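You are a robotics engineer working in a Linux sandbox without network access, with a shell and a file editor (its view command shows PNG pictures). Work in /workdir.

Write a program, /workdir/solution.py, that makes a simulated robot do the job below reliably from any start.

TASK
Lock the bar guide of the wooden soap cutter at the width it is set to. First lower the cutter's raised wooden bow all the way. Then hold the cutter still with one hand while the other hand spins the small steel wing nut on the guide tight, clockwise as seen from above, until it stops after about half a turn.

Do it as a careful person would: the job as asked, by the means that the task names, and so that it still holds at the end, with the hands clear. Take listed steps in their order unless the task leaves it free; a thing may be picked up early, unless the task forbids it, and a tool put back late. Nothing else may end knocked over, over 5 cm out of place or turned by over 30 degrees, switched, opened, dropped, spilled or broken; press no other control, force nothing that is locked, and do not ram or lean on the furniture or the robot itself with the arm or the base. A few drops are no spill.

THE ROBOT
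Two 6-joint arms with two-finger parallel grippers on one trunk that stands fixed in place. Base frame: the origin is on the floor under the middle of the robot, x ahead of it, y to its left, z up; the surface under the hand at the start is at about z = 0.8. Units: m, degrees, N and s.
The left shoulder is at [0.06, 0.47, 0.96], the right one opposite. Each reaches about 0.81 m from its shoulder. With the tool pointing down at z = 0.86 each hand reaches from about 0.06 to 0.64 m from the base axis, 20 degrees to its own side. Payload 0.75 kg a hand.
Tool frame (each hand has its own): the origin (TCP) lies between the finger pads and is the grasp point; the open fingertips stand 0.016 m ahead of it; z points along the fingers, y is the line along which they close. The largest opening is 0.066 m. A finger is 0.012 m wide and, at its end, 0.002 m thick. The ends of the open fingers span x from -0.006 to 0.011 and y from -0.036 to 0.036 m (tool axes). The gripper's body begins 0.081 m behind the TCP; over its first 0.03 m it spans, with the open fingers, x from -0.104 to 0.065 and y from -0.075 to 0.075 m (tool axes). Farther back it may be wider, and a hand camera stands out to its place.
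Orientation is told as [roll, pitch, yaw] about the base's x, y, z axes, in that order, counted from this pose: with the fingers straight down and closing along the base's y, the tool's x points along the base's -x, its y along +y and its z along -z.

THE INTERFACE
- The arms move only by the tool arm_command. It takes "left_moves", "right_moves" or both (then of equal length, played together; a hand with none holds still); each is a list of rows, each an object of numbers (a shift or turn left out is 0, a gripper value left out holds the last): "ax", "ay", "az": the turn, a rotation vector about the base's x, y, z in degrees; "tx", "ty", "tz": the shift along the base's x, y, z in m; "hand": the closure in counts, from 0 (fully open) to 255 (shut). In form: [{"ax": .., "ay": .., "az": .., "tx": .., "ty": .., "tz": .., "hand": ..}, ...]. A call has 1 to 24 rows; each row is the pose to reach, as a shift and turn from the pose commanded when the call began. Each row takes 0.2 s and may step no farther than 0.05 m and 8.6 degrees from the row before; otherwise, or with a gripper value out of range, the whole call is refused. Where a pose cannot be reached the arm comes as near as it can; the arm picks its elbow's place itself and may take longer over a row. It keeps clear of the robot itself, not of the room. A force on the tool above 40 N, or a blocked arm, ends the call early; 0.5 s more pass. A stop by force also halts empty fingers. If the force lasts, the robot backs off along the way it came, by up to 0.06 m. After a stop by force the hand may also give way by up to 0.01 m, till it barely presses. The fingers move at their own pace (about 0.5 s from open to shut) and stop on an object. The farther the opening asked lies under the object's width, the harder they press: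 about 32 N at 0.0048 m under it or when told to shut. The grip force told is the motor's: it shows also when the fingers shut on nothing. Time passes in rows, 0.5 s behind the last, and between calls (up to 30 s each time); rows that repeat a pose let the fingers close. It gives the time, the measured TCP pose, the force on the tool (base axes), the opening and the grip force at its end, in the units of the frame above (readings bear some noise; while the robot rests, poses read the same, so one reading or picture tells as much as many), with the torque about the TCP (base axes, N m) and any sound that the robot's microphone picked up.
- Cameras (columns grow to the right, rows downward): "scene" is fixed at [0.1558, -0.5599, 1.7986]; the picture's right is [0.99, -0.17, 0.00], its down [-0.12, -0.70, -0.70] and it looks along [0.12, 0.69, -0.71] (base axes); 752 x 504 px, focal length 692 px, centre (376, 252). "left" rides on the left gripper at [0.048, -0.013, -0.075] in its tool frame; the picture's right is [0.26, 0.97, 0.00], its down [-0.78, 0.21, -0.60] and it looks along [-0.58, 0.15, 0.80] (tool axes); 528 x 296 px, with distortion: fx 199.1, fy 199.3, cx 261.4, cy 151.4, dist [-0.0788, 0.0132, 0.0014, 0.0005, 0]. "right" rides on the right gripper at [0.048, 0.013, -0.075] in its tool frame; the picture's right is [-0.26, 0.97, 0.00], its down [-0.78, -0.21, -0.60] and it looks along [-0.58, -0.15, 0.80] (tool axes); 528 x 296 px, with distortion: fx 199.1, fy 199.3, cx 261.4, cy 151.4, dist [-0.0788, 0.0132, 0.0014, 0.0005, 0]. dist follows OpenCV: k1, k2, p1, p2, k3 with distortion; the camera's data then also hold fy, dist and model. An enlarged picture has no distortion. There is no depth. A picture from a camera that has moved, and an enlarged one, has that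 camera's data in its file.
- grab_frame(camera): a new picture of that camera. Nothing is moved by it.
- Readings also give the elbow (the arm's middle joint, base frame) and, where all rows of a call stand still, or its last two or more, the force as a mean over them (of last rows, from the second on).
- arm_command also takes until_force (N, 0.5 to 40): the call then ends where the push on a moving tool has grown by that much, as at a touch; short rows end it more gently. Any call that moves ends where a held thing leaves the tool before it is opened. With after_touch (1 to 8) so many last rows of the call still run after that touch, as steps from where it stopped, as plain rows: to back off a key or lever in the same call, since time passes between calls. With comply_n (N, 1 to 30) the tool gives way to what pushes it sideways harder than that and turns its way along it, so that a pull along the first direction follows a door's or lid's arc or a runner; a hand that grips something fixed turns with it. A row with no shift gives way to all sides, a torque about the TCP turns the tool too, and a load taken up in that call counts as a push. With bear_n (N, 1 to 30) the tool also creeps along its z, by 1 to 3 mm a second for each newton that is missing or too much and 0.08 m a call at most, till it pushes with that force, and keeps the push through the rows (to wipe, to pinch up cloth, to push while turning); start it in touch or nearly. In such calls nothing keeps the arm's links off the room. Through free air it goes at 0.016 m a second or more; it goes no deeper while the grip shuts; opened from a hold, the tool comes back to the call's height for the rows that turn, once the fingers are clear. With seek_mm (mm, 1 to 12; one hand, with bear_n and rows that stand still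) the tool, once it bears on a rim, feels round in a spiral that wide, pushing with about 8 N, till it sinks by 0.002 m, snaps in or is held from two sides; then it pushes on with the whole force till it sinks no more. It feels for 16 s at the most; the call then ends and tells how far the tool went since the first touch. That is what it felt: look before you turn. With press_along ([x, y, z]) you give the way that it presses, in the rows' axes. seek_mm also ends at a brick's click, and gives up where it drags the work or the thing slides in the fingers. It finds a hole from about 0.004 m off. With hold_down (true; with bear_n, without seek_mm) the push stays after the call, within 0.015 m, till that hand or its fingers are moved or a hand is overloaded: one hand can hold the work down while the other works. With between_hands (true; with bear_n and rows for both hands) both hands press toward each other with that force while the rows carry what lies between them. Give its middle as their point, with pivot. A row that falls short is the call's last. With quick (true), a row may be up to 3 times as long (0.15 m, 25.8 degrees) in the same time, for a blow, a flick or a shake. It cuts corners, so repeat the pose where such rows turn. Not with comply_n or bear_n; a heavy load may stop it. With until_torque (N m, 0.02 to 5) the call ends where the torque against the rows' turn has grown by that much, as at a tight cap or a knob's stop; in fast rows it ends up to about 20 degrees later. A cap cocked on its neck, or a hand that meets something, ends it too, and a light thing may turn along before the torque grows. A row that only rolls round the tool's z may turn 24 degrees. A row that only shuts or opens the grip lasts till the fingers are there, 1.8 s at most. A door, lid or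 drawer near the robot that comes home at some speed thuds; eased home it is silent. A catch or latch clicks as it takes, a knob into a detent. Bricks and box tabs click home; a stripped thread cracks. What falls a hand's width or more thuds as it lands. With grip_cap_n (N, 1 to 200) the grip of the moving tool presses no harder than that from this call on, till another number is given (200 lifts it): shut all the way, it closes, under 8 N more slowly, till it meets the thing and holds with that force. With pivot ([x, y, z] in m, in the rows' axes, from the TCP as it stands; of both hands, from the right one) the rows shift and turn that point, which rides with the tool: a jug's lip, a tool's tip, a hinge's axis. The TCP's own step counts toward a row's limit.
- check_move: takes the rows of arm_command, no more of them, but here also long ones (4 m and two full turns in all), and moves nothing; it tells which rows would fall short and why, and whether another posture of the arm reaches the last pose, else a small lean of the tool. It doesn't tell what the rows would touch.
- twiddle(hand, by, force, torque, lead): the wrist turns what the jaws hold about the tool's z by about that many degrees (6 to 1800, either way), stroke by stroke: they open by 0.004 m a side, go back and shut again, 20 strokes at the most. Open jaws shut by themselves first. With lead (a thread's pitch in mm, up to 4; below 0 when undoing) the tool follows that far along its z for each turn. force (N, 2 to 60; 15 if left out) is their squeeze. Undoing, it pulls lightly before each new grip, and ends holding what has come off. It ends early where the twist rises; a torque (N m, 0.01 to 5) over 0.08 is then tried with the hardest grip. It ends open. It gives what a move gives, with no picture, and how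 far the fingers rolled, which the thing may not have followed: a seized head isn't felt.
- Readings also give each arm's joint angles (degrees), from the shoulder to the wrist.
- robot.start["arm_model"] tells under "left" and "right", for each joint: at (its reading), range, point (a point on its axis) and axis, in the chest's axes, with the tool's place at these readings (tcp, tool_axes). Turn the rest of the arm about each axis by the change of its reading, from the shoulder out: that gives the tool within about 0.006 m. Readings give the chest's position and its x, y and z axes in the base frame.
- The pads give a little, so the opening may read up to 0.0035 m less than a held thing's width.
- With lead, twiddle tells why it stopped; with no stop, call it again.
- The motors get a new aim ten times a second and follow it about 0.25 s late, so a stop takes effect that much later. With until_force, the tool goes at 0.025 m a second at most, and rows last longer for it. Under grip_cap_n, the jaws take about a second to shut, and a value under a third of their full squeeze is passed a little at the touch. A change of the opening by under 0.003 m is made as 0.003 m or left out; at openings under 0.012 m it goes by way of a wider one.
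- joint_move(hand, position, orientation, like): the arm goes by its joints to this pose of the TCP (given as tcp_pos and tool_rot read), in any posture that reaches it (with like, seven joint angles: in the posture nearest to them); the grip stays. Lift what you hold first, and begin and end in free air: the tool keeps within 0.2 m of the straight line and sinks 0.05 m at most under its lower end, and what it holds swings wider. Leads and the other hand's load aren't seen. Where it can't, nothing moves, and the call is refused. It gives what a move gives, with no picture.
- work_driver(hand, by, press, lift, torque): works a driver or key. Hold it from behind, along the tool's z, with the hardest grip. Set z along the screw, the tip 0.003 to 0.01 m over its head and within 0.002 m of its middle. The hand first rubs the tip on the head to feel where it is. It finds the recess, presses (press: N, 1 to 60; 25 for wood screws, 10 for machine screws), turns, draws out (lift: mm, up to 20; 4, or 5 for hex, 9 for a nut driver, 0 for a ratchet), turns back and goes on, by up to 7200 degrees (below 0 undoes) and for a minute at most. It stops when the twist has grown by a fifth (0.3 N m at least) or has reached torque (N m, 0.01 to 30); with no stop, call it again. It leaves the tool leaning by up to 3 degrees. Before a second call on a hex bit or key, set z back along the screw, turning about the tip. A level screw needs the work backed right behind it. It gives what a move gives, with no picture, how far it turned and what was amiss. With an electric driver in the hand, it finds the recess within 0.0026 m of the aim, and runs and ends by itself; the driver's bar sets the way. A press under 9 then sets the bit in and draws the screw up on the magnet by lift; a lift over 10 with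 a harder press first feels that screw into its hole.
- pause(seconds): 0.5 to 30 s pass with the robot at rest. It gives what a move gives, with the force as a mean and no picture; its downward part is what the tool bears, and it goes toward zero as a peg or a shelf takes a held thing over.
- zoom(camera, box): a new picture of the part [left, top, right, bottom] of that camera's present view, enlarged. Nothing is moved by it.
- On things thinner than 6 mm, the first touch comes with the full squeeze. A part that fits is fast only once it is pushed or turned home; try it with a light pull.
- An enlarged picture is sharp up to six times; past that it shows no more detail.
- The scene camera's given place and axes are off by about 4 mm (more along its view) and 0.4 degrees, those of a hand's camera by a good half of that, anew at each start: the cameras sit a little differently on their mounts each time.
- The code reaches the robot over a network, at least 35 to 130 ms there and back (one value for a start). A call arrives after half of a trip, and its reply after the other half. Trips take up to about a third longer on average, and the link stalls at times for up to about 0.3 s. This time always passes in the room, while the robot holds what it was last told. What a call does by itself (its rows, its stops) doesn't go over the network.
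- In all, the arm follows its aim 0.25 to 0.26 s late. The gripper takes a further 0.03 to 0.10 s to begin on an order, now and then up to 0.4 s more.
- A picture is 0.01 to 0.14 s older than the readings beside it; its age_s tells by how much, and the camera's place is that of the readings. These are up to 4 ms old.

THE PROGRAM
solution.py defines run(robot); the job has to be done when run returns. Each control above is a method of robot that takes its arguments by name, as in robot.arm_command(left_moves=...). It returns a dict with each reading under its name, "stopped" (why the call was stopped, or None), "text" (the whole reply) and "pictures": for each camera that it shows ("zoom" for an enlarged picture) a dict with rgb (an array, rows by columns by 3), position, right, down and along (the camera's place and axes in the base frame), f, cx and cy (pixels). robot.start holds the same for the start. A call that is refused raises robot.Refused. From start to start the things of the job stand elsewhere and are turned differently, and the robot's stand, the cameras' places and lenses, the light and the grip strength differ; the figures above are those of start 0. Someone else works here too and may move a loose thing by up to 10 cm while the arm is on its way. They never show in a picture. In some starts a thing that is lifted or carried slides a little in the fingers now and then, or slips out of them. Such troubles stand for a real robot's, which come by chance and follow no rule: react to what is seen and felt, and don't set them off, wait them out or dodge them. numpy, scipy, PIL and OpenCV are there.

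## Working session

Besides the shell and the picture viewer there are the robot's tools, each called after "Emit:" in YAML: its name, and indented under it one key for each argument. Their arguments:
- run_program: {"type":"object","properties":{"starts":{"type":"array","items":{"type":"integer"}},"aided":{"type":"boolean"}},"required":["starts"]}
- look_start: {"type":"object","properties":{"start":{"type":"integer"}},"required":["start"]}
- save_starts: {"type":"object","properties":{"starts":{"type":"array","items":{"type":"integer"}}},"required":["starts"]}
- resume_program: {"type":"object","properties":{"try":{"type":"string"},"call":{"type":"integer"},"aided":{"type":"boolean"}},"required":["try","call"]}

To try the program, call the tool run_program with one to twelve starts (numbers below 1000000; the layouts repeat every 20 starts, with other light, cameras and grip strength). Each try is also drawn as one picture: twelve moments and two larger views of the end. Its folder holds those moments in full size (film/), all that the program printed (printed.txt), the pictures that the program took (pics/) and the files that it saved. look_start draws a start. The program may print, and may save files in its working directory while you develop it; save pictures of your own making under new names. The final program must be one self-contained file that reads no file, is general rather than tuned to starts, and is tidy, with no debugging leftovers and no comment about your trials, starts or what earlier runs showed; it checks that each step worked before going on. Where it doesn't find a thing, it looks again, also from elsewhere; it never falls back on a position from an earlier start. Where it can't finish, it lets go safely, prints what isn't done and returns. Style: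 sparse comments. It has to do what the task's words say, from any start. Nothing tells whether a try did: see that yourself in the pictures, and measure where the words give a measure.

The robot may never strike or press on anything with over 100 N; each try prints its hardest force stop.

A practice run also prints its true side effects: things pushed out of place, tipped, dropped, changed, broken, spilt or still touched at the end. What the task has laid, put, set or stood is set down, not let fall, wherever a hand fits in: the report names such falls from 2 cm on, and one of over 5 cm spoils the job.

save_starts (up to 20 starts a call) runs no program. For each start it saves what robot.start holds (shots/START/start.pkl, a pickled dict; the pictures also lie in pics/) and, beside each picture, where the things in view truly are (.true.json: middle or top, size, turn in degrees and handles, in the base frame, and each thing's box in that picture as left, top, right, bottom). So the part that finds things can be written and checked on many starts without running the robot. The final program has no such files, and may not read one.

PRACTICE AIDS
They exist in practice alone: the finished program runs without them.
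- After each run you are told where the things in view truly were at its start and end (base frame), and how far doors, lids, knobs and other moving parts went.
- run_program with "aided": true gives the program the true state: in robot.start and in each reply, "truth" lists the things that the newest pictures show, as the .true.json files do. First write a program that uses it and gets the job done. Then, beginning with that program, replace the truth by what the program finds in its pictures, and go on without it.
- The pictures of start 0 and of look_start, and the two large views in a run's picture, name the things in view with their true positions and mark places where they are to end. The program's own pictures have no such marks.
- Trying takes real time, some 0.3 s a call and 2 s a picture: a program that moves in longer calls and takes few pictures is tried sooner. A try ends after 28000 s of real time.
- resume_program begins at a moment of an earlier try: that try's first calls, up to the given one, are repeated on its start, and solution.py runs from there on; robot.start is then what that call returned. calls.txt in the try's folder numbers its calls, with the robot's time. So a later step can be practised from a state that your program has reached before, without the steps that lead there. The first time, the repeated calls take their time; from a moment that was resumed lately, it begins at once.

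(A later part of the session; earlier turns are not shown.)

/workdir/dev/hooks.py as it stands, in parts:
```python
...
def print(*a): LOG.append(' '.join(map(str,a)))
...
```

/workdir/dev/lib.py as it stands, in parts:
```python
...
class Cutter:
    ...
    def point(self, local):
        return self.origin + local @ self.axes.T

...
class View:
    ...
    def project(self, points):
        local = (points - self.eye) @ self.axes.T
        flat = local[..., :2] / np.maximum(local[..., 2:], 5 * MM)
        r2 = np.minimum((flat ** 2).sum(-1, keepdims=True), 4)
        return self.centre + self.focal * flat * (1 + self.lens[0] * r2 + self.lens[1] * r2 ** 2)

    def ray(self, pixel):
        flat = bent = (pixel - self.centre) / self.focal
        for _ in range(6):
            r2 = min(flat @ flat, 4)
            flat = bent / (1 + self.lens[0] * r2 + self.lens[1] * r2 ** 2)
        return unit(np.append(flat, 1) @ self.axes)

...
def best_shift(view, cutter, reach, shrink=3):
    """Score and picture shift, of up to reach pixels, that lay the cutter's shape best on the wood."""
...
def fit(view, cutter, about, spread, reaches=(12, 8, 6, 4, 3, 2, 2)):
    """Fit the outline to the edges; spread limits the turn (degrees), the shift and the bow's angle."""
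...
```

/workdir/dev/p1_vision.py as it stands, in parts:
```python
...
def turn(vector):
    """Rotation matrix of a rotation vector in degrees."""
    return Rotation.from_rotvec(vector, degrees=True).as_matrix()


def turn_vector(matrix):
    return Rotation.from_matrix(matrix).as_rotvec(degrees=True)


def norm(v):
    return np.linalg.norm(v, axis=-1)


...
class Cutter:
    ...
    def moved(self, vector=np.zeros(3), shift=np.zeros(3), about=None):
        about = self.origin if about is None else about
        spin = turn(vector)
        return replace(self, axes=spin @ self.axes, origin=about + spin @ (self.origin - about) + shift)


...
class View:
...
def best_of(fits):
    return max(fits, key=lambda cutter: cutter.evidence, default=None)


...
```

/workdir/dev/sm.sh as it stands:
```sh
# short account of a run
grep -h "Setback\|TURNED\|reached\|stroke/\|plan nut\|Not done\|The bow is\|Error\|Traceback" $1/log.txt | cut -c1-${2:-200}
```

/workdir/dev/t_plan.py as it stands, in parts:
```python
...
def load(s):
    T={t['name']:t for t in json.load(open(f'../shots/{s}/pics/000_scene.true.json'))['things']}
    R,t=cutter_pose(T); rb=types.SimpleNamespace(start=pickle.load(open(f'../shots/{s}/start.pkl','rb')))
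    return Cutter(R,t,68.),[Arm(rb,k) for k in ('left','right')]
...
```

```bash
cd /workdir/dev; cat > mkset.py <<'E'
# collects the hand pictures of the runs with the fits made at the time
import glob, re, json, pickle, numpy as np, lib, sys
from PIL import Image
def arr(s): return np.array([float(x) for x in s.split()])
out=[]
for d in sorted(sum((glob.glob('../runs/'+p) for p in sys.argv[1:]),[])):
    pics=sorted(p for p in glob.glob(d+'/pics/*.png') if p.endswith(('left.png','right.png')) and '/000_' not in p)
    mount={}; tcp={}; scene=None; prev=None; k=0; fresh=False; step=''
    for l in open(d+'/log.txt'):
        if m:=re.match(r'mount (\w+) \[(.*)\]',l): mount[m[1]]=arr(m[2])/1000
        elif m:=re.match(r'([LR]) (\S+) t \S+ p \[(.*?)\]',l): tcp[{'L':'left','R':'right'}[m[1]]]=arr(m[3])/1000; step=m[2]
        elif 'NUT shift' in l: k+=1
        elif m:=re.match(r'  \[(\d+)\] (\w+) o \[(.*?)\] rot \[(.*?)\] bow (\S+) s (\S+) n (\d+) nb (\d+)',l):
            c=(lib.turn(arr(m[4])),arr(m[3])/1000,float(m[5]),float(m[6]),int(m[7]),int(m[8]))
            if m[2]=='look': scene=c; fresh=True; continue
            p=pics[k]; k+=1; side='left' if 'left' in p else 'right'
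            j=json.load(open(p[:-3]+'json')); s=-1 if side=='left' else 1
            cam=np.array([[-s*.26,.97,0],[-.78,-s*.21,-.6],[-.58,-s*.15,.8]])
            u,_,vt=np.linalg.svd(np.array([j[x] for x in('right','down','along')]).T@cam); R=u@vt
            out.append(dict(run=d[8:],i=int(m[1]),who=m[2],step=step,path=p,cam=j,corr=R@mount[side],tcp=tcp[side],R=R,scene=scene,guess=scene if fresh else prev,first=fresh,fit=c))
            prev=c; fresh=False
    assert k==len(pics),(d,k,len(pics))
pickle.dump(out,open('handset.pkl','wb')); print(len(out))
E
python mkset.py '014*' '015*' '016*'
cat > t_set.py <<'E'
import pickle, numpy as np, lib
from PIL import Image
np.set_printoptions(precision=1,suppress=True,linewidth=190)
S=pickle.load(open('/workdir/dev/handset.pkl','rb'))
def pic(e): return dict(e['cam'],rgb=np.array(Image.open(e['path']).convert('RGB')))
def view(e): return lib.View(pic(e),e['corr'])
def C(t): return lib.Cutter(*t)
def at(c,tcp): return (tcp-c.origin)@c.axes
if __name__=='__main__':
    for e in S:
        if e['first']:
            g,f=C(e['guess']),C(e['fit'])
            print(e['run'],e['step'],'d',(at(f,e['tcp'])-at(g,e['tcp']))*1000,'rot',lib.turn_vector(g.axes.T@f.axes),f'bow {g.bow} {f.bow} s {f.support} n {f.edges}')
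E
python t_set.py
```

```text
Traceback (most recent call last):
  File "/workdir/dev/mkset.py", line 9, in <module>
    for l in open(d+'/log.txt'):
             ~~~~^^^^^^^^^^^^^^
FileNotFoundError: [Errno 2] No such file or directory: '../runs/014_start13/log.txt'
Traceback (most recent call last):
  File "/workdir/dev/t_set.py", line 4, in <module>
    S=pickle.load(open('/workdir/dev/handset.pkl','rb'))
                  ~~~~^^^^^^^^^^^^^^^^^^^^^^^^^^^^^^^^^
FileNotFoundError: [Errno 2] No such file or directory: '/workdir/dev/handset.pkl'
```

```bash
cd /workdir/dev; python mkset.py '015*' '016*'; python t_set.py
```

```text
Traceback (most recent call last):
  File "/workdir/dev/mkset.py", line 9, in <module>
    for l in open(d+'/log.txt'):
             ~~~~^^^^^^^^^^^^^^
FileNotFoundError: [Errno 2] No such file or directory: '../runs/015_start0/log.txt'
Traceback (most recent call last):
  File "/workdir/dev/t_set.py", line 4, in <module>
    S=pickle.load(open('/workdir/dev/handset.pkl','rb'))
                  ~~~~^^^^^^^^^^^^^^^^^^^^^^^^^^^^^^^^^
FileNotFoundError: [Errno 2] No such file or directory: '/workdir/dev/handset.pkl'
```

```bash
cd /workdir/dev; ls ../runs/015_start0; for d in ../runs/01[45]*; do [ -f $d/log.txt ] || cp $d/printed.txt $d/log.txt; done; head -12 ../runs/015_start0/log.txt | cut -c1-200; python mkset.py '014*' '015*' '016*'; python t_set.py
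```

```text
calls.txt
film
film.png
fits0.png
fits1.png
fits2.png
nuts.pkl
pics
printed.txt
raw.pkl
solution.py
mount left [-1.2  3.   1.8]
mount right [-0.5  2.5 -3. ]
L park/find t 1.4 p [ 286.1  419.2 1150.3] tr [ 6.1 -0.8  0.3] f [10.9 -4.1  8.7] w 65.9 q3 94 q7 -13 | bow 68.0 nut 180.0 c [0.357, 0.218] -89.0  
R park/find t 3.4 p [ 285.4 -422.3 1148.8] tr [ 5.4 -2.3 -1.2] f [12.4  2.7 10. ] w 65.9 q3 94 q7 12 | bow 68.0 nut 180.0 c [0.357, 0.218] -89.0  
  [0] look o [372.2  62.  801.9] rot [  0.4  -0.3 -89. ] bow 68.3 s 0.93 n 398 nb 161
plan push left -0.06 67.0 [   0.  -50. -180.] [   0.  -40. -180.]
plan push left -0.035 64.3 [ -10.  -60. -150.] [ -10.  -60. -150.]
L approach/lower_bow t 15.9 p [ 540.   196.7 1030. ] tr [-2.7  2.1 -6.6] f [-20.    7.4  -3.8] w 0.0 q3 68 q7 -95 | bow 68.0 nut 180.0 c [0.357, 0.218] -89.0  
  [1] look o [372.2  62.1 801.8] rot [  0.4  -0.3 -89. ] bow 68.3 s 0.94 n 406 nb 162
  [2] see o [373.8  55.7 805.8] rot [ -0.8  -1.4 -88.4] bow 67.7 s 0.68 n 106 nb 62
L lower_bow t 20.6 p [ 546.   150.5 1000.6] tr [-0.8  2.6 -4.2] f [-3.   2.5  3.1] w 0.0 q3 67 q7 -95 | bow 68.0 nut 180.0 c [0.357, 0.218] -89.0  
  [3] lower_bow o [374.3  56.8 805.9] rot [ -0.   -2.  -87.9] bow 68.9 s 0.57 n 71 nb 38
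552
014_start13 approach/lower_bow d [  3.4 -11.3  -2.2] rot [ 0.7  2.7 -1.3] bow 67.9 69.3 s 0.78 n 177
014_start13 approach/hold d [-14.8 -13.2   1. ] rot [-3.3 -1.4  3.4] bow -0.0 0.5 s 0.84 n 381
014_start13 approach/tighten d [-6.  -9.7  0.7] rot [-2.1  1.9 -0.7] bow 0.1 0.6 s 0.88 n 66
014_start2 approach/lower_bow d [-9.1  5.2  8.3] rot [ 0.2  2.8 -3.1] bow 68.5 68.8 s 0.53 n 144
014_start2 approach/hold d [-9.8 -7.4  0.6] rot [-1.7 -0.3 -1.5] bow 0.1 0.2 s 0.82 n 371
014_start2 approach/tighten d [-7.2 -8.8  1.4] rot [-1.  -0.8  4.4] bow 0.2 1.0 s 0.93 n 83
014_start4 approach/lower_bow d [-5.8 -5.7 -7.7] rot [0.1 5.1 0.6] bow 68.2 68.5 s 0.76 n 78
014_start4 approach/hold d [  5.5  -3.  -13.2] rot [-1.7 -4.  -2.7] bow 0.1 0.5 s 0.88 n 243
014_start4 approach/tighten d [-1.2 -3.9 -6.6] rot [-2.5  0.4 -0.4] bow -0.0 -0.4 s 0.71 n 110
014_start6 approach/lower_bow d [ 1.2  1.2 10.2] rot [ 0.1  1.  -0.3] bow 68.5 68.5 s 0.73 n 62
014_start6 approach/hold d [-2.6  5.4 -2.7] rot [ 0.8  4.2 -3.8] bow 0.3 0.4 s 0.89 n 238
014_start6 approach/tighten d [-7.9  1.1 -2.8] rot [-2.3  1.9 -2.5] bow 0.5 0.1 s 0.78 n 135
015_start0 approach/lower_bow d [ 1.1 -0.4 -0.3] rot [-0.1 -1.5  0.6] bow 68.3 67.7 s 0.68 n 106
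015_start0 approach/hold d [-0.8  2.3  0.7] rot [ 0.1 -1.2  0.3] bow 0.2 0.4 s 0.88 n 268
015_start0 approach/tighten d [7.4 2.8 0.8] rot [-1.1  2.5 -1.3] bow 0.2 -0.6 s 0.67 n 118
015_start1 approach/lower_bow d [ 1.3 11.7 -2. ] rot [-2.5  1.5 -0.3] bow 68.1 67.2 s 0.71 n 226
015_start1 approach/hold d [-5.   1.2  3. ] rot [1.1 3.8 2.2] bow -0.5 -0.1 s 0.68 n 350
015_start1 approach/tighten d [ 0.5 -2.   1.3] rot [-2.4  1.2 -0.8] bow -0.4 0.5 s 0.91 n 83
015_start10 approach/lower_bow d [-6.2  0.6 11.1] rot [ 1.5 -2.5  1.3] bow 67.7 67.8 s 0.64 n 179
015_start10 approach/hold d [-8.3 -3.5  9. ] rot [-1.2  3.   3. ] bow -0.3 0.5 s 0.82 n 285
015_start10 approach/tighten d [-8.6 -9.5  8.1] rot [ 1.8 -3.6  2.5] bow 0.0 0.2 s 0.77 n 106
015_start11 approach/lower_bow d [-5.  -4.9  8.2] rot [ 2.2  0.4 -2.4] bow 67.9 68.1 s 0.67 n 222
015_start11 approach/hold d [-4.2 -4.   7.5] rot [-0.2  0.4 -0.5] bow 0.3 0.2 s 0.75 n 389
015_start11 approach/tighten d [-1.2 -2.8  4.8] rot [ 1.   2.8 -2.1] bow 0.4 0.7 s 0.93 n 75
015_start3 approach/lower_bow d [-9.8 -4.2  1.8] rot [ 0.9 -2.7 -2.9] bow 68.2 68.3 s 0.72 n 106
015_start3 approach/hold d [-14.4  -5.3   4.2] rot [-0.7 -2.2 -2.4] bow 0.3 0.4 s 0.92 n 287
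015_start3 approach/tighten d [-15.4  -3.    5.3] rot [-0.8 -0.8 -0.1] bow 0.2 0.1 s 0.71 n 125
015_start5 approach/lower_bow d [-5.1  9.3  5.7] rot [-0.6 -3.8 -0.4] bow 68.3 68.0 s 0.89 n 208
015_start5 approach/hold d [-7.9  9.6  0.8] rot [ 0.2 -0.2  0.3] bow 0.1 0.0 s 0.9 n 321
015_start5 approach/tighten d [-11.2   6.1   4.3] rot [ 0.4 -3.2 -0.1] bow 0.1 0.5 s 0.72 n 121
015_start8 approach/lower_bow d [ 1.5  3.4 -6.4] rot [0.  0.6 1.1] bow 68.4 68.1 s 0.65 n 203
015_start8 approach/hold d [-7.9  2.  -2.4] rot [-0.2  0.7  1.3] bow 0.1 0.3 s 0.65 n 334
015_start8 approach/tighten d [-0.2  4.  -5. ] rot [-0.8  0.9  1.4] bow 0.1 0.6 s 0.81 n 73
015_start9 approach/lower_bow d [ -2.8   4.2 -10.1] rot [ 5.3 -0.5 -2. ] bow 67.8 70.2 s 0.69 n 204
015_start9 approach/hold d [ -5.  -12.8  -0.1] rot [ 1.7 -0.3 -2.4] bow 0.3 0.2 s 0.82 n 381
015_start9 approach/tighten d [-3.9 -9.4  1.6] rot [0.5 1.  0.4] bow 0.5 0.5 s 0.86 n 70
016_start12 approach/lower_bow d [ 6.7  6.4 -4.7] rot [-1.9 -3.4  0.5] bow 67.9 68.6 s 0.92 n 134
016_start12 approach/hold d [-0.8  9.  -1.6] rot [-1.4 -1.4  2.2] bow 0.1 0.2 s 0.86 n 302
016_start12 approach/tighten d [ -1.4 -10.9   4.7] rot [ 6.5 -0.7  2.5] bow 0.1 2.7 s 0.36 n 58
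016_start12 approach/hold d [-1.1  9.1 -1.4] rot [-1.5 -1.3  2.3] bow -0.0 0.2 s 0.88 n 311
016_start12 approach/tighten d [ -1.2 -20.3   5.7] rot [ 3.7 -0.6  5.1] bow 0.0 3.5 s 0.42 n 63
016_start14 approach/lower_bow d [-3.6  3.4  7.8] rot [-2.8  1.6  0.9] bow 67.4 69.9 s 0.7 n 82
016_start14 approach/hold d [-3.  -0.8  0.6] rot [-0.1  3.8  2. ] bow -0.1 0.7 s 0.88 n 273
016_start14 approach/tighten d [-12.4  -7.7   2.6] rot [-1.8 -2.8  0.2] bow -0.0 -0.3 s 0.78 n 119
016_start15 approach/lower_bow d [ -3.6  16.7 -25.6] rot [-0.7  0.4  0.7] bow 68.2 70.0 s 0.67 n 187
016_start15 approach/hold d [ 1.3 -5.6  2.4] rot [-0.2  6.   1.3] bow 0.5 0.4 s 0.77 n 384
016_start15 approach/tighten d [ 0.2 -3.   0.6] rot [ 1.5 -0.3  1. ] bow 0.6 0.6 s 0.91 n 70
016_start16 approach/lower_bow d [-0.5 -0.3 -8.5] rot [-5.   3.7 -1.9] bow 67.9 67.8 s 0.62 n 125
016_start16 approach/hold d [1.5 7.9 0.2] rot [ 1.  -0.2  4. ] bow -0.4 0.3 s 0.87 n 330
016_start16 approach/tighten d [-1.   7.4  4.7] rot [-3.8  1.8 -5.3] bow -0.6 -0.1 s 0.65 n 122
016_start17 approach/lower_bow d [ 0.2  2.9 -5.1] rot [ 0.7 -0.8 -1.6] bow 69.5 69.0 s 0.74 n 200
016_start17 approach/hold d [-10.2  -2.7   3.5] rot [-0.2 -2.1 -1.2] bow 0.1 0.4 s 0.79 n 406
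016_start17 approach/tighten d [-11.8  -2.9   3.6] rot [ 1.4  1.8 -1.2] bow 0.2 0.6 s 0.96 n 72
016_start18 approach/lower_bow d [-3.1  5.  -6. ] rot [-1.6 -1.9 -1.6] bow 67.4 67.9 s 0.62 n 132
016_start18 approach/hold d [-4.9  1.7 -3.7] rot [ 0.8  0.5 -5.9] bow -0.0 0.4 s 0.9 n 240
016_start18 approach/tighten d [-3.6  1.4 -9.3] rot [-0.2 -1.5 -1.9] bow 0.1 -0.3 s 0.82 n 124
016_start19 approach/lower_bow d [ -4.7   4.4 -11.2] rot [ 0.2 -2.9 -3.3] bow 68.1 65.8 s 0.59 n 183
016_start19 approach/hold d [-7.3  3.1 -3.4] rot [-0.4  1.4 -3.7] bow 0.1 0.4 s 0.66 n 339
016_start19 approach/tighten d [ 2.5  0.3 -6.3] rot [ 0.3  2.6 -1.1] bow 0.2 0.8 s 0.92 n 85
016_start23 approach/lower_bow d [  3.8   2.8 -11.8] rot [ 1.3 -1.6 -2.1] bow 67.8 66.9 s 0.76 n 207
016_start23 approach/hold d [ 0.2  3.6 -8.2] rot [-0.6 -1.5 -1.9] bow -0.1 0.2 s 0.91 n 252
016_start23 approach/tighten d [ 0.1  2.3 -2.3] rot [-0.1 -0.5  0.5] bow -0.2 0.2 s 0.76 n 141
016_start24 approach/lower_bow d [-1.1  4.6 -8.3] rot [0.3 3.9 0.3] bow 68.0 69.2 s 0.92 n 79
016_start24 approach/hold d [  9.4   5.4 -11.9] rot [-1.6 -3.9 -3.1] bow 0.0 0.3 s 0.88 n 229
016_start24 approach/tighten d [ 1.   7.2 -5. ] rot [-2.1  1.5 -1.2] bow -0.1 0.2 s 0.75 n 122
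016_start26 approach/lower_bow d [-4.9 -1.   6. ] rot [ 2.   4.6 -2.6] bow 67.9 67.0 s 0.7 n 177
016_start26 approach/hold d [ 5.9 -1.2 -5.3] rot [ 0.8  4.  -4.5] bow 0.1 0.3 s 0.88 n 227
016_start26 approach/tighten d [ 0.5 -1.5 -3.6] rot [-2.8  1.6 -2.8] bow 0.0 0.1 s 0.77 n 133
```

```bash
cd /workdir/dev; cat > t_multi.py <<'E'
from t_set import *
import time
from dataclasses import replace
rng=np.random.default_rng(0)
spread=[4,4,4,.012,.012,.012,3]
ref={}
for n,e in enumerate(S):
    if not e['first']: continue
    v=view(e); g,f=C(e['guess']),C(e['fit']); tcp=e['tcp']; t=time.time()
    fits=[lib.fit(v,f,tcp,spread,(4,3,2,2))]
    for k in range(40):
        q=g.moved(rng.normal(0,2.5,3),rng.normal(0,.007,3),tcp)
        fits.append(lib.fit(v,lib.fit(v,q,tcp,spread),tcp,spread,(4,3,2,2)))
    b=lib.best_of(fits); ref[n]=(b.axes,b.origin,b.bow,b.support,b.edges,b.bow_edges)
    near=np.mean([lib.norm(at(x,tcp)-at(b,tcp))<.004 for x in fits])
    print(e['run'],e['step'][9:],'dfit',(at(f,tcp)-at(b,tcp))*1000,lib.turn_vector(b.axes.T@f.axes),f'old s {f.support:.2f} n {f.edges} | best s {b.support:.2f} n {b.edges} bow {b.bow:.1f} near {near:.2f} t {(time.time()-t)/40:.3f}',flush=True)
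pickle.dump(ref,open('ref.pkl','wb'))
E
OMP_NUM_THREADS=1 timeout 560 python t_multi.py
```

```text
014_start13 lower_bow dfit [-0.2  1.  -0.8] [0.2 0.1 0. ] old s 0.78 n 177 | best s 0.81 n 183 bow 69.0 near 0.46 t 0.070
014_start13 hold dfit [-0.   0.2 -0.1] [ 0. -0.  0.] old s 0.84 n 381 | best s 0.84 n 384 bow 0.5 near 0.22 t 0.059
014_start13 tighten dfit [-0.2  0.8  0.1] [ 0.3  0.2 -0.1] old s 0.88 n 66 | best s 0.91 n 68 bow 0.5 near 0.76 t 0.042
014_start2 lower_bow dfit [-7.2 21.  -0. ] [ 1.2  4.5 -8.3] old s 0.53 n 144 | best s 0.57 n 149 bow 66.5 near 0.02 t 0.047
014_start2 hold dfit [0.1 0.1 0.3] [-0.1 -0.   0. ] old s 0.82 n 371 | best s 0.84 n 378 bow 0.3 near 0.59 t 0.047
014_start2 tighten dfit [ 0.2 -1.2 -0.4] [-0.3 -0.2  0.2] old s 0.93 n 83 | best s 0.95 n 83 bow 1.1 near 0.61 t 0.051
014_start4 lower_bow dfit [-7.8  5.  -1.6] [0.5 1.9 0.2] old s 0.76 n 78 | best s 0.80 n 87 bow 68.8 near 0.07 t 0.062
014_start4 hold dfit [0.2 0.2 0.1] [ 0. -0.  0.] old s 0.88 n 243 | best s 0.88 n 242 bow 0.4 near 0.12 t 0.046
014_start4 tighten dfit [-5.3 -1.2 -2.4] [-0.  -1.5  1. ] old s 0.71 n 110 | best s 0.72 n 117 bow -0.2 near 0.05 t 0.044
014_start6 lower_bow dfit [ 0.5 -6.9 -0.1] [-1.8  0.2 -2.4] old s 0.73 n 62 | best s 0.73 n 66 bow 69.0 near 0.05 t 0.048
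014_start6 hold dfit [ 0.1 -0.3  0.3] [ 0.  -0.1 -0. ] old s 0.89 n 238 | best s 0.89 n 238 bow 0.4 near 0.39 t 0.068
014_start6 tighten dfit [ 0.6 -0.8 -1. ] [-0.3 -0.5  0.3] old s 0.78 n 135 | best s 0.81 n 139 bow 0.7 near 0.37 t 0.045
015_start0 lower_bow dfit [  1.3 -10.7   5.7] [-3.8 -1.1 -1.2] old s 0.68 n 106 | best s 0.67 n 107 bow 69.9 near 0.05 t 0.053
015_start0 hold dfit [-0.1 -0.  -0.2] [-0.  0. -0.] old s 0.88 n 268 | best s 0.89 n 272 bow 0.5 near 0.61 t 0.049
015_start0 tighten dfit [ 2.8 -0.9  0.9] [-0.7  0.4 -0.2] old s 0.67 n 118 | best s 0.72 n 125 bow 0.0 near 0.54 t 0.043
015_start1 lower_bow dfit [ 0.2 -0.1  0.1] [-0. -0.  0.] old s 0.71 n 226 | best s 0.71 n 226 bow 67.2 near 0.22 t 0.048
015_start1 hold dfit [ 0.3 -0.3  0.3] [-0.1 -0.1 -0. ] old s 0.68 n 350 | best s 0.69 n 355 bow -0.1 near 0.44 t 0.047
015_start1 tighten dfit [-0.1  0.  -0. ] [0. 0. 0.] old s 0.91 n 83 | best s 0.92 n 84 bow 0.5 near 0.78 t 0.044
015_start10 lower_bow dfit [ 0.5 -0.7  1.2] [-0.2 -0.1  0.1] old s 0.64 n 179 | best s 0.66 n 184 bow 68.0 near 0.37 t 0.044
015_start10 hold dfit [-0.2 -0.1 -0.2] [-0.  0. -0.] old s 0.82 n 285 | best s 0.82 n 287 bow 0.5 near 0.44 t 0.043
015_start10 tighten dfit [-0.1 -0.3 -0.1] [-0.   0.   0.1] old s 0.77 n 106 | best s 0.79 n 109 bow 0.2 near 0.07 t 0.049
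015_start11 lower_bow dfit [-0.2  0.2 -0.2] [ 0.  0. -0.] old s 0.67 n 222 | best s 0.67 n 223 bow 68.1 near 0.24 t 0.049
015_start11 hold dfit [-6.   0.1  2.7] [-0.5 -0.1  0.2] old s 0.75 n 389 | best s 0.81 n 421 bow 0.2 near 0.07 t 0.049
015_start11 tighten dfit [-0.   0.1 -0. ] [ 0.1 -0.  -0. ] old s 0.93 n 75 | best s 0.93 n 75 bow 0.7 near 0.63 t 0.049
015_start3 lower_bow dfit [-0.1  0.1  0.1] [-0.  -0.   0.1] old s 0.72 n 106 | best s 0.72 n 107 bow 68.3 near 0.37 t 0.050
015_start3 hold dfit [ 0.  -0.3 -0.3] [ 0.  0. -0.] old s 0.92 n 287 | best s 0.93 n 291 bow 0.4 near 0.51 t 0.057
015_start3 tighten dfit [ 0.2 -0.4  0.1] [-0.2 -0.   0.1] old s 0.71 n 125 | best s 0.76 n 130 bow 0.7 near 0.37 t 0.043
015_start5 lower_bow dfit [-0.1 -0.2  0.1] [-0.  0. -0.] old s 0.89 n 208 | best s 0.88 n 207 bow 68.0 near 0.22 t 0.046
015_start5 hold dfit [0.1 0.2 0.3] [ 0. -0. -0.] old s 0.90 n 321 | best s 0.92 n 327 bow 0.0 near 0.63 t 0.044
015_start5 tighten dfit [-0.1  0.2  0.1] [ 0.   0.1 -0. ] old s 0.72 n 121 | best s 0.74 n 125 bow 0.5 near 0.10 t 0.046
015_start8 lower_bow dfit [ 0.2 -0.9 -0.3] [-0.1  0.   0.1] old s 0.65 n 203 | best s 0.67 n 208 bow 68.2 near 0.78 t 0.044
015_start8 hold dfit [-6.9 -0.8  0.9] [-0.3  0.1 -0.1] old s 0.65 n 334 | best s 0.69 n 354 bow 0.4 near 0.34 t 0.045
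015_start8 tighten dfit [-0.4 -0.   0. ] [0.  0.2 0.1] old s 0.81 n 73 | best s 0.81 n 74 bow 0.6 near 0.76 t 0.043
015_start9 lower_bow dfit [-0.3  0.3  0.3] [-0. -0. -0.] old s 0.69 n 204 | best s 0.72 n 211 bow 70.8 near 0.46 t 0.045
015_start9 hold dfit [ 0.1 -0.3  0.2] [-0. -0. -0.] old s 0.82 n 381 | best s 0.83 n 383 bow 0.2 near 0.39 t 0.044
015_start9 tighten dfit [ 0.2 -1.2 -0.4] [-0.4 -0.2  0.1] old s 0.86 n 70 | best s 0.90 n 73 bow 0.7 near 0.73 t 0.041
016_start12 lower_bow dfit [ 0.3  0.7 -0.2] [ 0.2 -0.1  0. ] old s 0.92 n 134 | best s 0.93 n 135 bow 68.4 near 0.37 t 0.049
016_start12 hold dfit [-0.  -0.1 -0. ] [ 0. -0. -0.] old s 0.86 n 302 | best s 0.86 n 305 bow 0.2 near 0.44 t 0.045
016_start12 tighten dfit [ -5.4 -20.1   3. ] [ 3.9  2.7 -3.2] old s 0.36 n 58 | best s 0.78 n 156 bow 0.1 near 0.15 t 0.051
016_start12 hold dfit [-0.1  0.1 -0.1] [-0.  0.  0.] old s 0.88 n 311 | best s 0.89 n 315 bow 0.2 near 0.44 t 0.055
016_start12 tighten dfit [ -4.5 -29.9   4.4] [ 0.9  2.7 -0.4] old s 0.42 n 63 | best s 0.80 n 147 bow 0.0 near 0.22 t 0.044
016_start14 lower_bow dfit [ 0.6 -6.2  1.5] [-1.7 -0.1 -1.5] old s 0.70 n 82 | best s 0.73 n 84 bow 70.8 near 0.27 t 0.046
016_start14 hold dfit [0.  0.1 0. ] [-0.   0.   0.1] old s 0.88 n 273 | best s 0.90 n 278 bow 0.8 near 0.61 t 0.044
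016_start14 tighten dfit [ 0.1 -0.2 -0.1] [-0.1 -0.   0.1] old s 0.78 n 119 | best s 0.80 n 123 bow -0.3 near 0.12 t 0.043
016_start15 lower_bow dfit [0.1 0.3 0. ] [-0. -0.  0.] old s 0.67 n 187 | best s 0.66 n 186 bow 69.6 near 0.07 t 0.046
016_start15 hold dfit [-5.7 -0.5  0.4] [-0.2  0.2 -0. ] old s 0.77 n 384 | best s 0.82 n 408 bow 0.4 near 0.05 t 0.051
016_start15 tighten dfit [-0.   0.3  0.1] [ 0.1  0.  -0.1] old s 0.91 n 70 | best s 0.92 n 71 bow 0.6 near 0.80 t 0.048
016_start16 lower_bow dfit [-0.6  4.1 -9. ] [ 1.  -1.3 -0.5] old s 0.62 n 125 | best s 0.67 n 132 bow 67.8 near 0.17 t 0.045
016_start16 hold dfit [-0.   0.   0.1] [ 0. -0.  0.] old s 0.87 n 330 | best s 0.88 n 333 bow 0.3 near 0.59 t 0.044
016_start16 tighten dfit [ 0.1 -0.  -0.1] [-0.  -0.1  0. ] old s 0.65 n 122 | best s 0.65 n 123 bow -0.1 near 0.56 t 0.045
016_start17 lower_bow dfit [ 0.2  0.  -0.8] [ 0.1 -0.1  0. ] old s 0.74 n 200 | best s 0.75 n 204 bow 69.4 near 0.56 t 0.044
016_start17 hold dfit [0.1 0.2 0.4] [-0.  -0.1  0. ] old s 0.79 n 406 | best s 0.80 n 414 bow 0.4 near 0.63 t 0.046
016_start17 tighten dfit [ 0.1 -0.1 -0. ] [-0. -0. -0.] old s 0.96 n 72 | best s 0.96 n 72 bow 0.6 near 0.51 t 0.043
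016_start18 lower_bow dfit [ 0.2 -0.3  0.2] [-0.1  0.   0. ] old s 0.62 n 132 | best s 0.63 n 133 bow 67.9 near 0.27 t 0.043
016_start18 hold dfit [-0.1 -0.1 -0. ] [-0.  0.  0.] old s 0.90 n 240 | best s 0.91 n 241 bow 0.5 near 0.22 t 0.043
016_start18 tighten dfit [-0.1  0.3  0.1] [ 0.1  0.2 -0.1] old s 0.82 n 124 | best s 0.83 n 126 bow -0.3 near 0.34 t 0.041
016_start19 lower_bow dfit [  0.4 -13.9  11.2] [-3.3 -0.7 -0.8] old s 0.59 n 183 | best s 0.65 n 200 bow 68.3 near 0.15 t 0.046
016_start19 hold dfit [-6.5 -0.1  0.7] [-0.2  0.2  0. ] old s 0.66 n 339 | best s 0.72 n 371 bow 0.5 near 0.17 t 0.051
016_start19 tighten dfit [ 0.1  0.1 -0. ] [ 0.1 -0.  -0. ] old s 0.92 n 85 | best s 0.93 n 86 bow 0.7 near 0.68 t 0.048
016_start23 lower_bow dfit [ 0.3  0.2 -0.3] [ 0.  -0.   0.1] old s 0.76 n 207 | best s 0.78 n 212 bow 67.0 near 0.66 t 0.047
016_start23 hold dfit [ 0.1  0.2 -0.2] [0. 0. 0.] old s 0.91 n 252 | best s 0.91 n 251 bow 0.2 near 0.29 t 0.043
016_start23 tighten dfit [-0.1 -0.   0.1] [-0.   0.1  0.1] old s 0.76 n 141 | best s 0.78 n 145 bow 0.2 near 0.61 t 0.050
016_start24 lower_bow dfit [-0.5 -0.   0.4] [0.1 0.3 0. ] old s 0.92 n 79 | best s 0.94 n 81 bow 69.2 near 0.12 t 0.049
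016_start24 hold dfit [0.3 0.2 0. ] [ 0. -0.  0.] old s 0.88 n 229 | best s 0.88 n 229 bow 0.3 near 0.12 t 0.042
016_start24 tighten dfit [-0.5  0.2  0.5] [ 0.1  0.3 -0. ] old s 0.75 n 122 | best s 0.79 n 130 bow -0.3 near 0.44 t 0.040
016_start26 lower_bow dfit [0.1 0.1 0.1] [ 0. -0. -0.] old s 0.70 n 177 | best s 0.72 n 181 bow 66.9 near 0.32 t 0.046
016_start26 hold dfit [-0.  -0.3  0. ] [-0.  0. -0.] old s 0.88 n 227 | best s 0.89 n 230 bow 0.4 near 0.22 t 0.042
016_start26 tighten dfit [0.  0.1 0.1] [ 0.  0. -0.] old s 0.77 n 133 | best s 0.78 n 135 bow 0.0 near 0.39 t 0.041
```

```bash
cd /workdir/dev; cat > t_multi2.py <<'E'
from t_set import *
from lib import *
import time,sys
from multiprocessing import Pool
ref=pickle.load(open('ref.pkl','rb'))
def new(view, cutter, tcp, rounds=(1,0.6,0.3), n=8, reach=45, k=0.02):
    spread = np.array([4, 4, 4, 0.012, 0.012, 0.012, 1.5])
    random = np.random.default_rng(0)
    def merit(found):
        error = np.append(turn_vector(found.axes @ cutter.axes.T), found.point((tcp-cutter.origin)@cutter.axes) - tcp) / spread[:6]
        return found.evidence * np.exp(-k * error @ error)
    def aligned(guess):
        _, shift = best_shift(view, guess, reach)
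        old, new = view.ray(view.project(tcp)), view.ray(view.project(tcp) + shift)
        return guess.moved(np.degrees(np.cross(old, new)), about=view.eye)
    fits=[]; best=cutter
    for size in rounds:
        errors = 0.6*size*spread[:6]*random.normal(size=(n,6)); errors[0]=0
        guesses=[replace(best.moved(e[:3],e[3:],tcp),bow=cutter.bow) for e in errors]
        if size==1: guesses+=[aligned(g) for g in guesses]
        fits+=[fit(view, fit(view, guess, tcp, spread), tcp, spread, (4, 3, 2, 2)) for guess in guesses]
        best=max(fits,key=merit)
    return best
def one(n):
    rng=np.random.default_rng(n); e=S[n]; v=view(e); b=C(ref[n]); tcp=e['tcp']; out=[]
    for rep in range(3):
        g=C(e['guess']) if rep==0 else replace(b.moved(rng.normal(0,2.8,3),rng.normal(0,.008,3),tcp),bow=e['guess'][2])
        row=[]
        for f in (lib.fit_from_hand,new):
            t=time.time(); c=f(v,g,tcp); row+=[norm(at(c,tcp)-at(b,tcp))*1000,c.evidence/b.evidence,c.support,time.time()-t]
        out.append(row)
    return np.array(out)
if __name__=='__main__':
    cv2.setNumThreads(1)
    R=np.array(Pool(2).map(one,list(ref)))
    for n,r in zip(ref,R): print(S[n]['run'],S[n]['step'][9:],'old',r[:,0],r[:,2]*100,'new',r[:,4],r[:,5]*100,r[:,6]*100)
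    for c in (0,4): print('>4',(R[...,c]>4).mean(),'>10',(R[...,c]>10).mean(),'ev<0.8',(R[...,c+1]<.8).mean(),'t',R[...,c+3].mean())
E
OMP_NUM_THREADS=1 OPENBLAS_NUM_THREADS=1 timeout 560 python t_multi2.py
```

```text
014_start13 lower_bow old [1.3 0.1 0.5] [77.5 80.2 80.2] new [1.1 0.6 1.1] [100. 100. 100.] [80.6 80.6 80.6]
014_start13 hold old [0.1 7.8 7.5] [83.7 74.3 70.1] new [0.1 0.  0. ] [100.5 100.7 101.3] [84.6 84.8 85. ]
014_start13 tighten old [0.7 0.9 0.6] [88.  89.3 89.3] new [0.7 0.2 0.8] [100. 100. 100.] [90.7 90.7 90.7]
014_start2 lower_bow old [10.6  1.7  5.9] [54.7 56.3 53.2] new [19.7  2.8  2.2] [ 93.  106.4 106.4] [53.4 58.8 58.8]
014_start2 hold old [0.  0.  7.8] [84.3 82.5 69.8] new [0.1 0.  0.1] [101.6 102.1 100.5] [84.5 84.7 84. ]
014_start2 tighten old [1.5 1.6 1.8] [92.1 92.1 92.1] new [1.7 1.2 1.3] [97.8 96.5 96.5] [93.3 93.2 93.2]
014_start4 lower_bow old [16.   4.8  4.8] [77.7 79.  79.8] new [ 6.6 11.7  5.2] [ 96.8  98.7 102.3] [80.  81.6 80.7]
014_start4 hold old [6.1 6.1 0.1] [69.4 74.2 87.6] new [0.2 0.  0.1] [105.1 102.1 103. ] [90.2 89.1 89.5]
014_start4 tighten old [6.2 6.2 5.9] [70.  68.6 68.4] new [6.1 5.9 5.8] [96.9 96.2 97.3] [72.4 72.  72.2]
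014_start6 lower_bow old [9.8 0.3 0.8] [74.7 67.7 67.7] new [6.  1.6 1.4] [ 98.4 100.  100.8] [73.6 72.5 72. ]
014_start6 hold old [0.1 8.2 0.2] [87.2 86.  88. ] new [0.2 0.1 0.1] [100.  102.5 101.7] [89.5 90.6 90.2]
014_start6 tighten old [ 1.6 21.2  1.8] [78.5 20.5 76.2] new [1.8 1.7 1.6] [96.6 96.6 95.2] [79.7 79.7 79.1]
015_start0 lower_bow old [12.1 16.4 11.3] [67.5 36.4 64.3] new [11.9 39.9 10.9] [99.4 42.4 98.2] [67.5 51.8 64.9]
015_start0 hold old [0.3 0.1 0.1] [86.2 88.2 86.6] new [0.3 0.2 0.1] [100.   98.9 100. ] [88.9 88.5 88.9]
015_start0 tighten old [3.2 0.2 1.9] [67.6 72.3 67.9] new [0.3 4.1 0.3] [101.6 110.2  96.8] [72.8 75.4 71.1]
015_start1 lower_bow old [0.2 0.2 0.2] [69.1 68.1 68.1] new [0.4 0.4 0.5] [99.1 98.2 97.4] [70.3 70.  69.7]
015_start1 hold old [0.9 6.4 0.3] [66.4 68.8 68.2] new [6.4 6.4 0.8] [100.4 101.   98.7] [69.3 69.5 68.5]
015_start1 tighten old [0.1 0.  0. ] [92.3 92.3 91.2] new [0.1 0.1 0.1] [100.  102.4 100. ] [92.3 93.4 92.3]
015_start10 lower_bow old [1.2 1.  0.4] [62.9 64.6 64.3] new [1.1 0.5 1.1] [ 98.2  99.3 100. ] [65.4 65.7 65.8]
015_start10 hold old [0.1 6.7 0.2] [81.3 63.1 79.3] new [0.2 0.1 0.1] [100.7 101.4 101.4] [82.8 83.  83. ]
015_start10 tighten old [0.2 1.2 8.2] [76.1 75.4 51.4] new [0.4 1.1 0.4] [98.9 98.6 96.4] [78.8 77.9 77.5]
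015_start11 lower_bow old [0.2 0.1 0.2] [68.  66.8 66.8] new [0.2 0.2 0.4] [100.9 101.8 102.7] [67.7 68.  68.3]
015_start11 hold old [6.6 0.1 6.6] [75.5 80.3 75. ] new [0.2 0.1 0.1] [ 99.1 101.4 101.4] [81. 82. 82.]
015_start11 tighten old [0.  0.1 0.3] [90.1 91.4 88.9] new [0.1 0.2 0.1] [100. 100. 100.] [92.6 92.6 92.6]
015_start3 lower_bow old [0.2 0.6 0.1] [72.1 72.8 71.4] new [0.2 0.5 0.4] [100.7 100.7 100.7] [72.8 72.8 72.8]
015_start3 hold old [0.  0.2 0. ] [92.  91.7 92. ] new [0.  0.  0.1] [100.7 100.  100. ] [93.3 93.  93. ]
015_start3 tighten old [0.4 5.  4.3] [72.7 70.5 58.3] new [0.1 0.2 0.1] [104.7 101.5 101.5] [77.3 76.2 76.2]
015_start5 lower_bow old [0.1 0.1 0.1] [87.7 87.6 88.5] new [0.2 0.  0.1] [102.9 101.9 102.4] [89.4 88.9 89.3]
015_start5 hold old [0.1 0.2 0.3] [90.7 89.6 89.3] new [0.1 0.1 0.1] [98.8 98.8 99.4] [91.5 91.5 91.8]
015_start5 tighten old [0.3 9.3 0.5] [72.8 30.5 72.2] new [0.  0.1 0.7] [ 98.4  98.4 101. ] [73.4 73.4 74.1]
015_start8 lower_bow old [0.7 0.9 0.6] [65.7 66.3 65.7] new [0.2 1.  0.5] [102.9  99.7  99.7] [67.8 66.7 66.7]
015_start8 hold old [6.7 0.  7. ] [63.9 67.4 63.3] new [0. 0. 7.] [100.   99.4  92.8] [68.7 68.5 66.2]
015_start8 tighten old [0.3 0.3 1.2] [80.  80.2 65.6] new [0.3 0.2 0.3] [98.4 98.4 98.4] [81.1 81.1 81.1]
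015_start9 lower_bow old [0.8 0.5 1. ] [68.5 69.2 69.2] new [1.7 1.7 1.8] [94.3 94.3 93.4] [69.  69.  68.7]
015_start9 hold old [0. 7. 7.] [82.5 74.2 73.5] new [0. 0. 0.] [100.5 100.  100.5] [83.1 82.9 83.1]
015_start9 tighten old [1.2 2.  1.5] [87.7 88.5 87.5] new [0.6 1.2 1. ] [ 97.3 100.  100. ] [88.9 90.1 90.1]
016_start12 lower_bow old [0.7 1.4 2.6] [91.7 91.7 91. ] new [0.2 0.5 1.5] [100. 100. 100.] [93.1 93.1 93.1]
016_start12 hold old [0. 0. 0.] [85.6 83.3 85.8] new [0.  0.  0.1] [100.7 102.6 100. ] [86.7 87.5 86.4]
016_start12 tighten old [21.6  0.1  0.2] [35.4 77.9 76.5] new [0.  0.2 0.1] [100.   99.5  98.7] [78.4 78.  77.9]
016_start12 hold old [0.1 0.1 0.1] [87.9 87.6 87. ] new [0.1 0.  0.1] [ 99.4 100.   99.4] [88.7 89.  88.7]
016_start12 tighten old [31.7  0.   0.1] [42.4 79.8 78.7] new [0.  0.1 0.1] [101.9 104.1 101.4] [80.9 81.5 80.4]
016_start14 lower_bow old [ 3.8 19.7  4.6] [68.1 69.6 66.1] new [ 5.9 20.4  7.6] [ 94.3 102.2  92. ] [68.9 72.9 67.2]
016_start14 hold old [0.1 6.3 0.1] [88.3 72.7 89.6] new [0.  0.1 0.2] [100.  100.   98.6] [90.  90.  89.3]
016_start14 tighten old [0.1 0.1 0.1] [80.3 77.8 79.6] new [0.1 0.1 0. ] [ 98.4  96.8 100. ] [79.7 79.1 80.4]
016_start15 lower_bow old [0.2 0.2 0.4] [67.5 65.4 65.4] new [0.7 0.7 0.8] [107.6 112.1 108. ] [68.6 70.  68.8]
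016_start15 hold old [ 5.7  0.1 14.2] [77.4 82.2 49.4] new [0.1 0.  0.1] [101.  101.5 101. ] [82.8 83.  82.8]
016_start15 tighten old [0.3 0.  0. ] [90.9 92.2 92.2] new [0.1 0.2 0.1] [100. 100. 100.] [92.2 92.2 92.2]
016_start16 lower_bow old [ 9.6  9.3 20.8] [62.1 63.2 55.2] new [11.9  0.1  0.1] [101.5 101.5 101.5] [66.7 67.2 67.2]
016_start16 hold old [0. 0. 0.] [88.1 88.1 87.3] new [0.  0.1 0.1] [100.  101.2  99.1] [88.1 88.6 87.6]
016_start16 tighten old [0.1 0.2 7. ] [64.  58.3 58.3] new [0.1 0.1 0. ] [100.  100.   98.9] [65.1 65.1 64.9]
016_start17 lower_bow old [ 0.7 25.7  0.2] [72.8 64.4 75. ] new [ 0.1 32.7  0.4] [100.4  79.9  99. ] [75.3 65.1 74.6]
016_start17 hold old [0.3 0.4 0.3] [78.9 78.5 78.3] new [0.1 0.  0. ] [ 98.6 101.  101. ] [79.5 80.5 80.5]
016_start17 tighten old [ 0.4  0.1 10.9] [94.6 94.7 71.6] new [0.  0.2 0.2] [100. 100. 100.] [96. 96. 96.]
016_start18 lower_bow old [0.2 0.1 8.5] [60.4 61.5 46.6] new [0.2 0.1 0.3] [ 97.   98.5 100.6] [61.8 62.3 62.6]
016_start18 hold old [0.1 0.1 0.2] [89.8 90.2 91.4] new [0.3 0.1 0.1] [101.7 101.7 100.8] [91.4 91.4 91. ]
016_start18 tighten old [0.2 1.  1.3] [82.1 77.5 75.8] new [0.2 0.5 0.1] [ 98.4 104.1 100. ] [82.8 84.9 83.4]
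016_start19 lower_bow old [0.9 6.1 4. ] [65.7 62.9 64.6] new [4.3 4.1 3.7] [97.3 97.3 98.3] [64.9 64.9 65.2]
016_start19 hold old [6.6 6.6 6.7] [67.4 66.3 66.9] new [0.1 0.  0.1] [100.  100.5  99.5] [72.5 72.7 72.3]
016_start19 tighten old [0. 0. 0.] [92.4 92.4 92.4] new [0.  0.1 0. ] [100.   97.7  97.7] [93.5 92.4 92.4]
016_start23 lower_bow old [ 0.2 11.1  0.2] [76.4 45.2 76.1] new [0.3 0.3 0.2] [97. 96. 97.] [76.8 76.4 76.8]
016_start23 hold old [0.1 0.  0. ] [89.9 89.5 90.2] new [0.1 0.1 0. ] [101.6 100.  100. ] [91.7 90.9 90.9]
016_start23 tighten old [0.2 7.6 0. ] [77.3 62.  74.6] new [0.2 0.2 0.2] [100.   99.2  97.3] [78.4 78.3 77.3]
016_start24 lower_bow old [0.6 2.5 8.6] [91.9 90.8 93. ] new [3.6 2.3 5.9] [ 97.5 100.2  97.5] [93.  93.2 93. ]
016_start24 hold old [0.3 0.1 0.2] [88.4 88.8 89.2] new [0.1 0.3 0.2] [103.5 105.3 103.5] [90.  90.7 90. ]
016_start24 tighten old [0.3 7.6 2. ] [72.  31.6 73. ] new [0.2 0.1 0.2] [101.5 100.6 102.2] [79.4 79.3 79.9]
016_start26 lower_bow old [0.6 0.3 0.2] [69.4 69.2 70.1] new [0.5 0.6 0.2] [ 96.  100.3  99.2] [69.8 71.4 71. ]
016_start26 hold old [0.1 0.2 7.7] [88.  88.4 82.3] new [0.1 0.2 7.8] [ 98.3 100.   87.2] [88.4 89.1 84.7]
016_start26 tighten old [0.1 0.1 0.1] [77.9 76.7 77.3] new [0.  0.1 0. ] [100. 100. 100.] [78.5 78.5 78.5]
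>4 0.2647058823529412 >10 0.06862745098039216 ev<0.8 0.13725490196078433 t 0.11303329818388995
>4 0.11764705882352941 >10 0.0392156862745098 ev<0.8 0.00980392156862745 t 1.7795007754774654
```

```bash
cd /workdir/dev; for r in 015_start0 015_start3 014_start6 016_start23 016_start26; do echo == $r; sh sm.sh ../runs/$r 230 | tail -14; done
```

```text
== 015_start0
   reached [-1.2 -1.5 -0.6]
R stroke/tighten t 92.9 p [365.2  60.4 876.4] tr [-1.8 -3.  -8.2] f [ -8.9 -16.3   1.4] w 11.3 q3 64 q7 -100 | bow -0.0 nut 180.0 c [0.357, 0.218] -89.0  
R stroke/tighten t 108.4 p [357.   68.6 874.9] tr [-10.    5.2  -9.7] f [-0.6  7.   1.9] w 8.4 q3 64 q7 136 | bow -0.0 nut 7.6 c [0.359, 0.216] -88.0  
R stroke/tighten t 109.7 p [361.6  64.6 873.2] tr [ -5.4   1.2 -11.4] f [3.  8.9 1.9] w 24.6 q3 64 q7 136 | bow -0.0 nut 5.9 c [0.36, 0.216] -88.0  
R stroke/tighten t 110.9 p [355.6  48.9 892. ] tr [ -3.   -0.4 -29. ] f [11.1 21.1 -2.6] w 24.4 q3 67 q7 136 | bow -0.0 nut 0.0 c [0.356, 0.211] -89.0  
   TURNED 178.5
   reached [-1.3  0.2  2.3]
   reached [ 1.9 -1.1 -2.8]
R stroke/tighten t 129.8 p [363.3  56.2 876.2] tr [-1.8 -3.3 -9.1] f [-4.4 -8.5  4.8] w 11.3 q3 66 q7 -102 | bow -0.0 nut 0.0 c [0.357, 0.213] -89.0  
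R stroke/tighten t 133.2 p [363.2  58.6 877. ] tr [0. 0. 0.] f [-4.4 -8.8 -2.3] w 15.3 q3 66 q7 -65 | bow -0.0 nut -0.0 c [0.357, 0.213] -89.0 stopped in row 8 (right hand): the torque grew by the amount asked; th 
R stroke/tighten t 134.5 p [363.2  58.7 877.2] tr [-1.9 -0.8 -8.1] f [ 1.5  3.1 -2.1] w 24.2 q3 66 q7 -65 | bow -0.0 nut 0.0 c [0.357, 0.213] -89.0  
R stroke/tighten t 135.7 p [357.1  47.8 908.3] tr [  0.4   2.8 -13.3] f [10.2 21.  -2.2] w 24.2 q3 68 q7 -65 | bow -0.0 nut 0.0 c [0.357, 0.213] -89.0  
   TURNED 180.0
The bow is down and the wing nut is tight.
== 015_start3
   reached [ 0.7  0.1 -0.7]
   reached [-2.8  1.1 -2.2]
plan nut (np.float64(-1.6415583171133328), array([15., 26.]))
   reached [-1.7  3.5 -0.1]
   TURNED 0.0
   reached [ 1.8 -0.8 -1.6]
   reached [1.2 0.3 2.1]
R stroke/tighten t 82.2 p [371.6  87.  868.3] tr [ -0.5  -5.3 -10.8] f [-1.1 -3.6  7.3] w 13.7 q3 62 q7 -103 | bow -0.0 nut 180.0 c [0.364, 0.252] -90.0  
R stroke/tighten t 95.0 p [373.6  85.8 867.4] tr [0. 0. 0.] f [-5.3 -8.1 -2. ] w 18.0 q3 62 q7 114 | bow -0.0 nut -0.0 c [0.364, 0.252] -90.0 stopped in row 14 (right hand): the torque grew by the amount asked; t 
R stroke/tighten t 96.2 p [373.9  87.3 869.4] tr [ 1.8 -5.  -9.7] f [4.3 6.1 0.5] w 24.5 q3 62 q7 114 | bow -0.0 nut -0.0 c [0.364, 0.252] -90.0  
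R stroke/tighten t 97.4 p [364.5  74.9 900. ] tr [  1.9   0.9 -13.4] f [11.9 19.3 -2.6] w 23.8 q3 67 q7 115 | bow -0.0 nut 0.0 c [0.364, 0.252] -90.0  
   TURNED 178.5
The bow is down and the wing nut is tight.
== 014_start6
   reached [ 4.5 -1.  -0.1]
   reached [-0.9 -0.7  0.1]
plan nut (np.float64(-3.700013238222912), array([15., 28.]))
   reached [2.1 3.5 0.9]
   TURNED 0.0
   reached [ 4.  -0.   0.5]
   reached [-0.6 -0.2 -1.6]
R stroke/tighten t 82.5 p [373.3 101.2 871.1] tr [ -2.   -3.6 -10.2] f [ -9.1 -16.1   3.5] w 13.8 q3 60 q7 -97 | bow -0.0 nut 180.0 c [0.371, 0.269] -92.0  
R stroke/tighten t 94.9 p [376.8  99.7 871.4] tr [0. 0. 0.] f [ -6.2 -11.9  -1.7] w 16.1 q3 60 q7 120 | bow -0.0 nut -0.0 c [0.372, 0.27] -92.0 stopped in row 14 (right hand): the torque grew by the amount asked; t 
R stroke/tighten t 96.2 p [374.7 101.5 872.2] tr [-0.6 -3.3 -9.1] f [ 0.  -2.2 -3. ] w 24.0 q3 60 q7 120 | bow -0.0 nut 0.0 c [0.372, 0.27] -92.0  
R stroke/tighten t 97.4 p [365.6  87.3 898.8] tr [  0.2   2.3 -15.8] f [11.8 20.8 -3.6] w 24.0 q3 66 q7 120 | bow -0.0 nut 0.0 c [0.372, 0.27] -92.0  
   TURNED 178.5
The bow is down and the wing nut is tight.
== 016_start23
   reached [-0.7 -0.5 -1. ]
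   reached [-0.1 -0.   2. ]
plan nut (np.float64(0.7447245348267586), array([15., 24.]))
   reached [-0.6  1.8 -2. ]
   TURNED 0.0
   reached [ 1.8  0.9 -0.2]
   reached [ 0.4 -1.5 -1.3]
R stroke/tighten t 77.7 p [374.4  86.2 869.2] tr [ -0.5  -5.2 -11.3] f [ 0.1 -0.2  5.6] w 12.9 q3 59 q7 -103 | bow -0.0 nut 180.0 c [0.365, 0.252] -90.0  
R stroke/tighten t 87.5 p [375.5  85.5 868.4] tr [0. 0. 0.] f [-5.4 -9.3 -2.7] w 20.0 q3 59 q7 121 | bow -0.0 nut -0.0 c [0.365, 0.253] -90.0 stopped in row 16 (right hand): the torque grew by the amount asked; t 
R stroke/tighten t 88.7 p [376.1  86.3 868.6] tr [  1.2  -5.1 -11.9] f [ 8.8 14.4 -0.8] w 24.4 q3 59 q7 121 | bow -0.0 nut -0.0 c [0.365, 0.253] -90.0  
R stroke/tighten t 89.8 p [367.3  75.2 900.4] tr [  2.1   0.6 -15.1] f [12.  19.5 -2.7] w 24.1 q3 63 q7 122 | bow -0.0 nut -0.0 c [0.365, 0.253] -90.0  
   TURNED 180.0
The bow is down and the wing nut is tight.
== 016_start26
   reached [ 2.2 -0.7 -0.3]
   reached [ 3.1  0.5 -1.3]
plan nut (np.float64(-2.0593633758969645), array([15., 26.]))
   reached [ 1.4 -1.2  0.1]
   TURNED 0.0
   reached [ 0.1  0.1 -0.1]
   reached [ 0.8  0.6 -1.8]
R stroke/tighten t 82.1 p [372.8 102.4 870.4] tr [  0.1  -4.9 -10.8] f [2.5 4.5 8.3] w 13.4 q3 57 q7 -100 | bow -0.0 nut 180.0 c [0.37, 0.268] -91.0  
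R stroke/tighten t 91.9 p [376.9  99.4 870.6] tr [0. 0. 0.] f [2.  4.9 2.9] w 21.6 q3 57 q7 131 | bow -0.0 nut -0.0 c [0.371, 0.269] -91.0 stopped in row 16 (right hand): the torque grew by the amount asked; t 
R stroke/tighten t 93.1 p [372.2 104.3 873. ] tr [-0.5 -3.  -8.2] f [ -5.4 -11.3  -3.6] w 24.5 q3 56 q7 132 | bow -0.0 nut -0.0 c [0.371, 0.269] -91.0  
R stroke/tighten t 94.2 p [364.3  90.8 899.7] tr [  1.2   2.2 -15.5] f [12.3 21.6 -4.5] w 24.5 q3 62 q7 132 | bow -0.0 nut 0.0 c [0.371, 0.269] -91.0  
   TURNED 181.5
The bow is down and the wing nut is tight.
```

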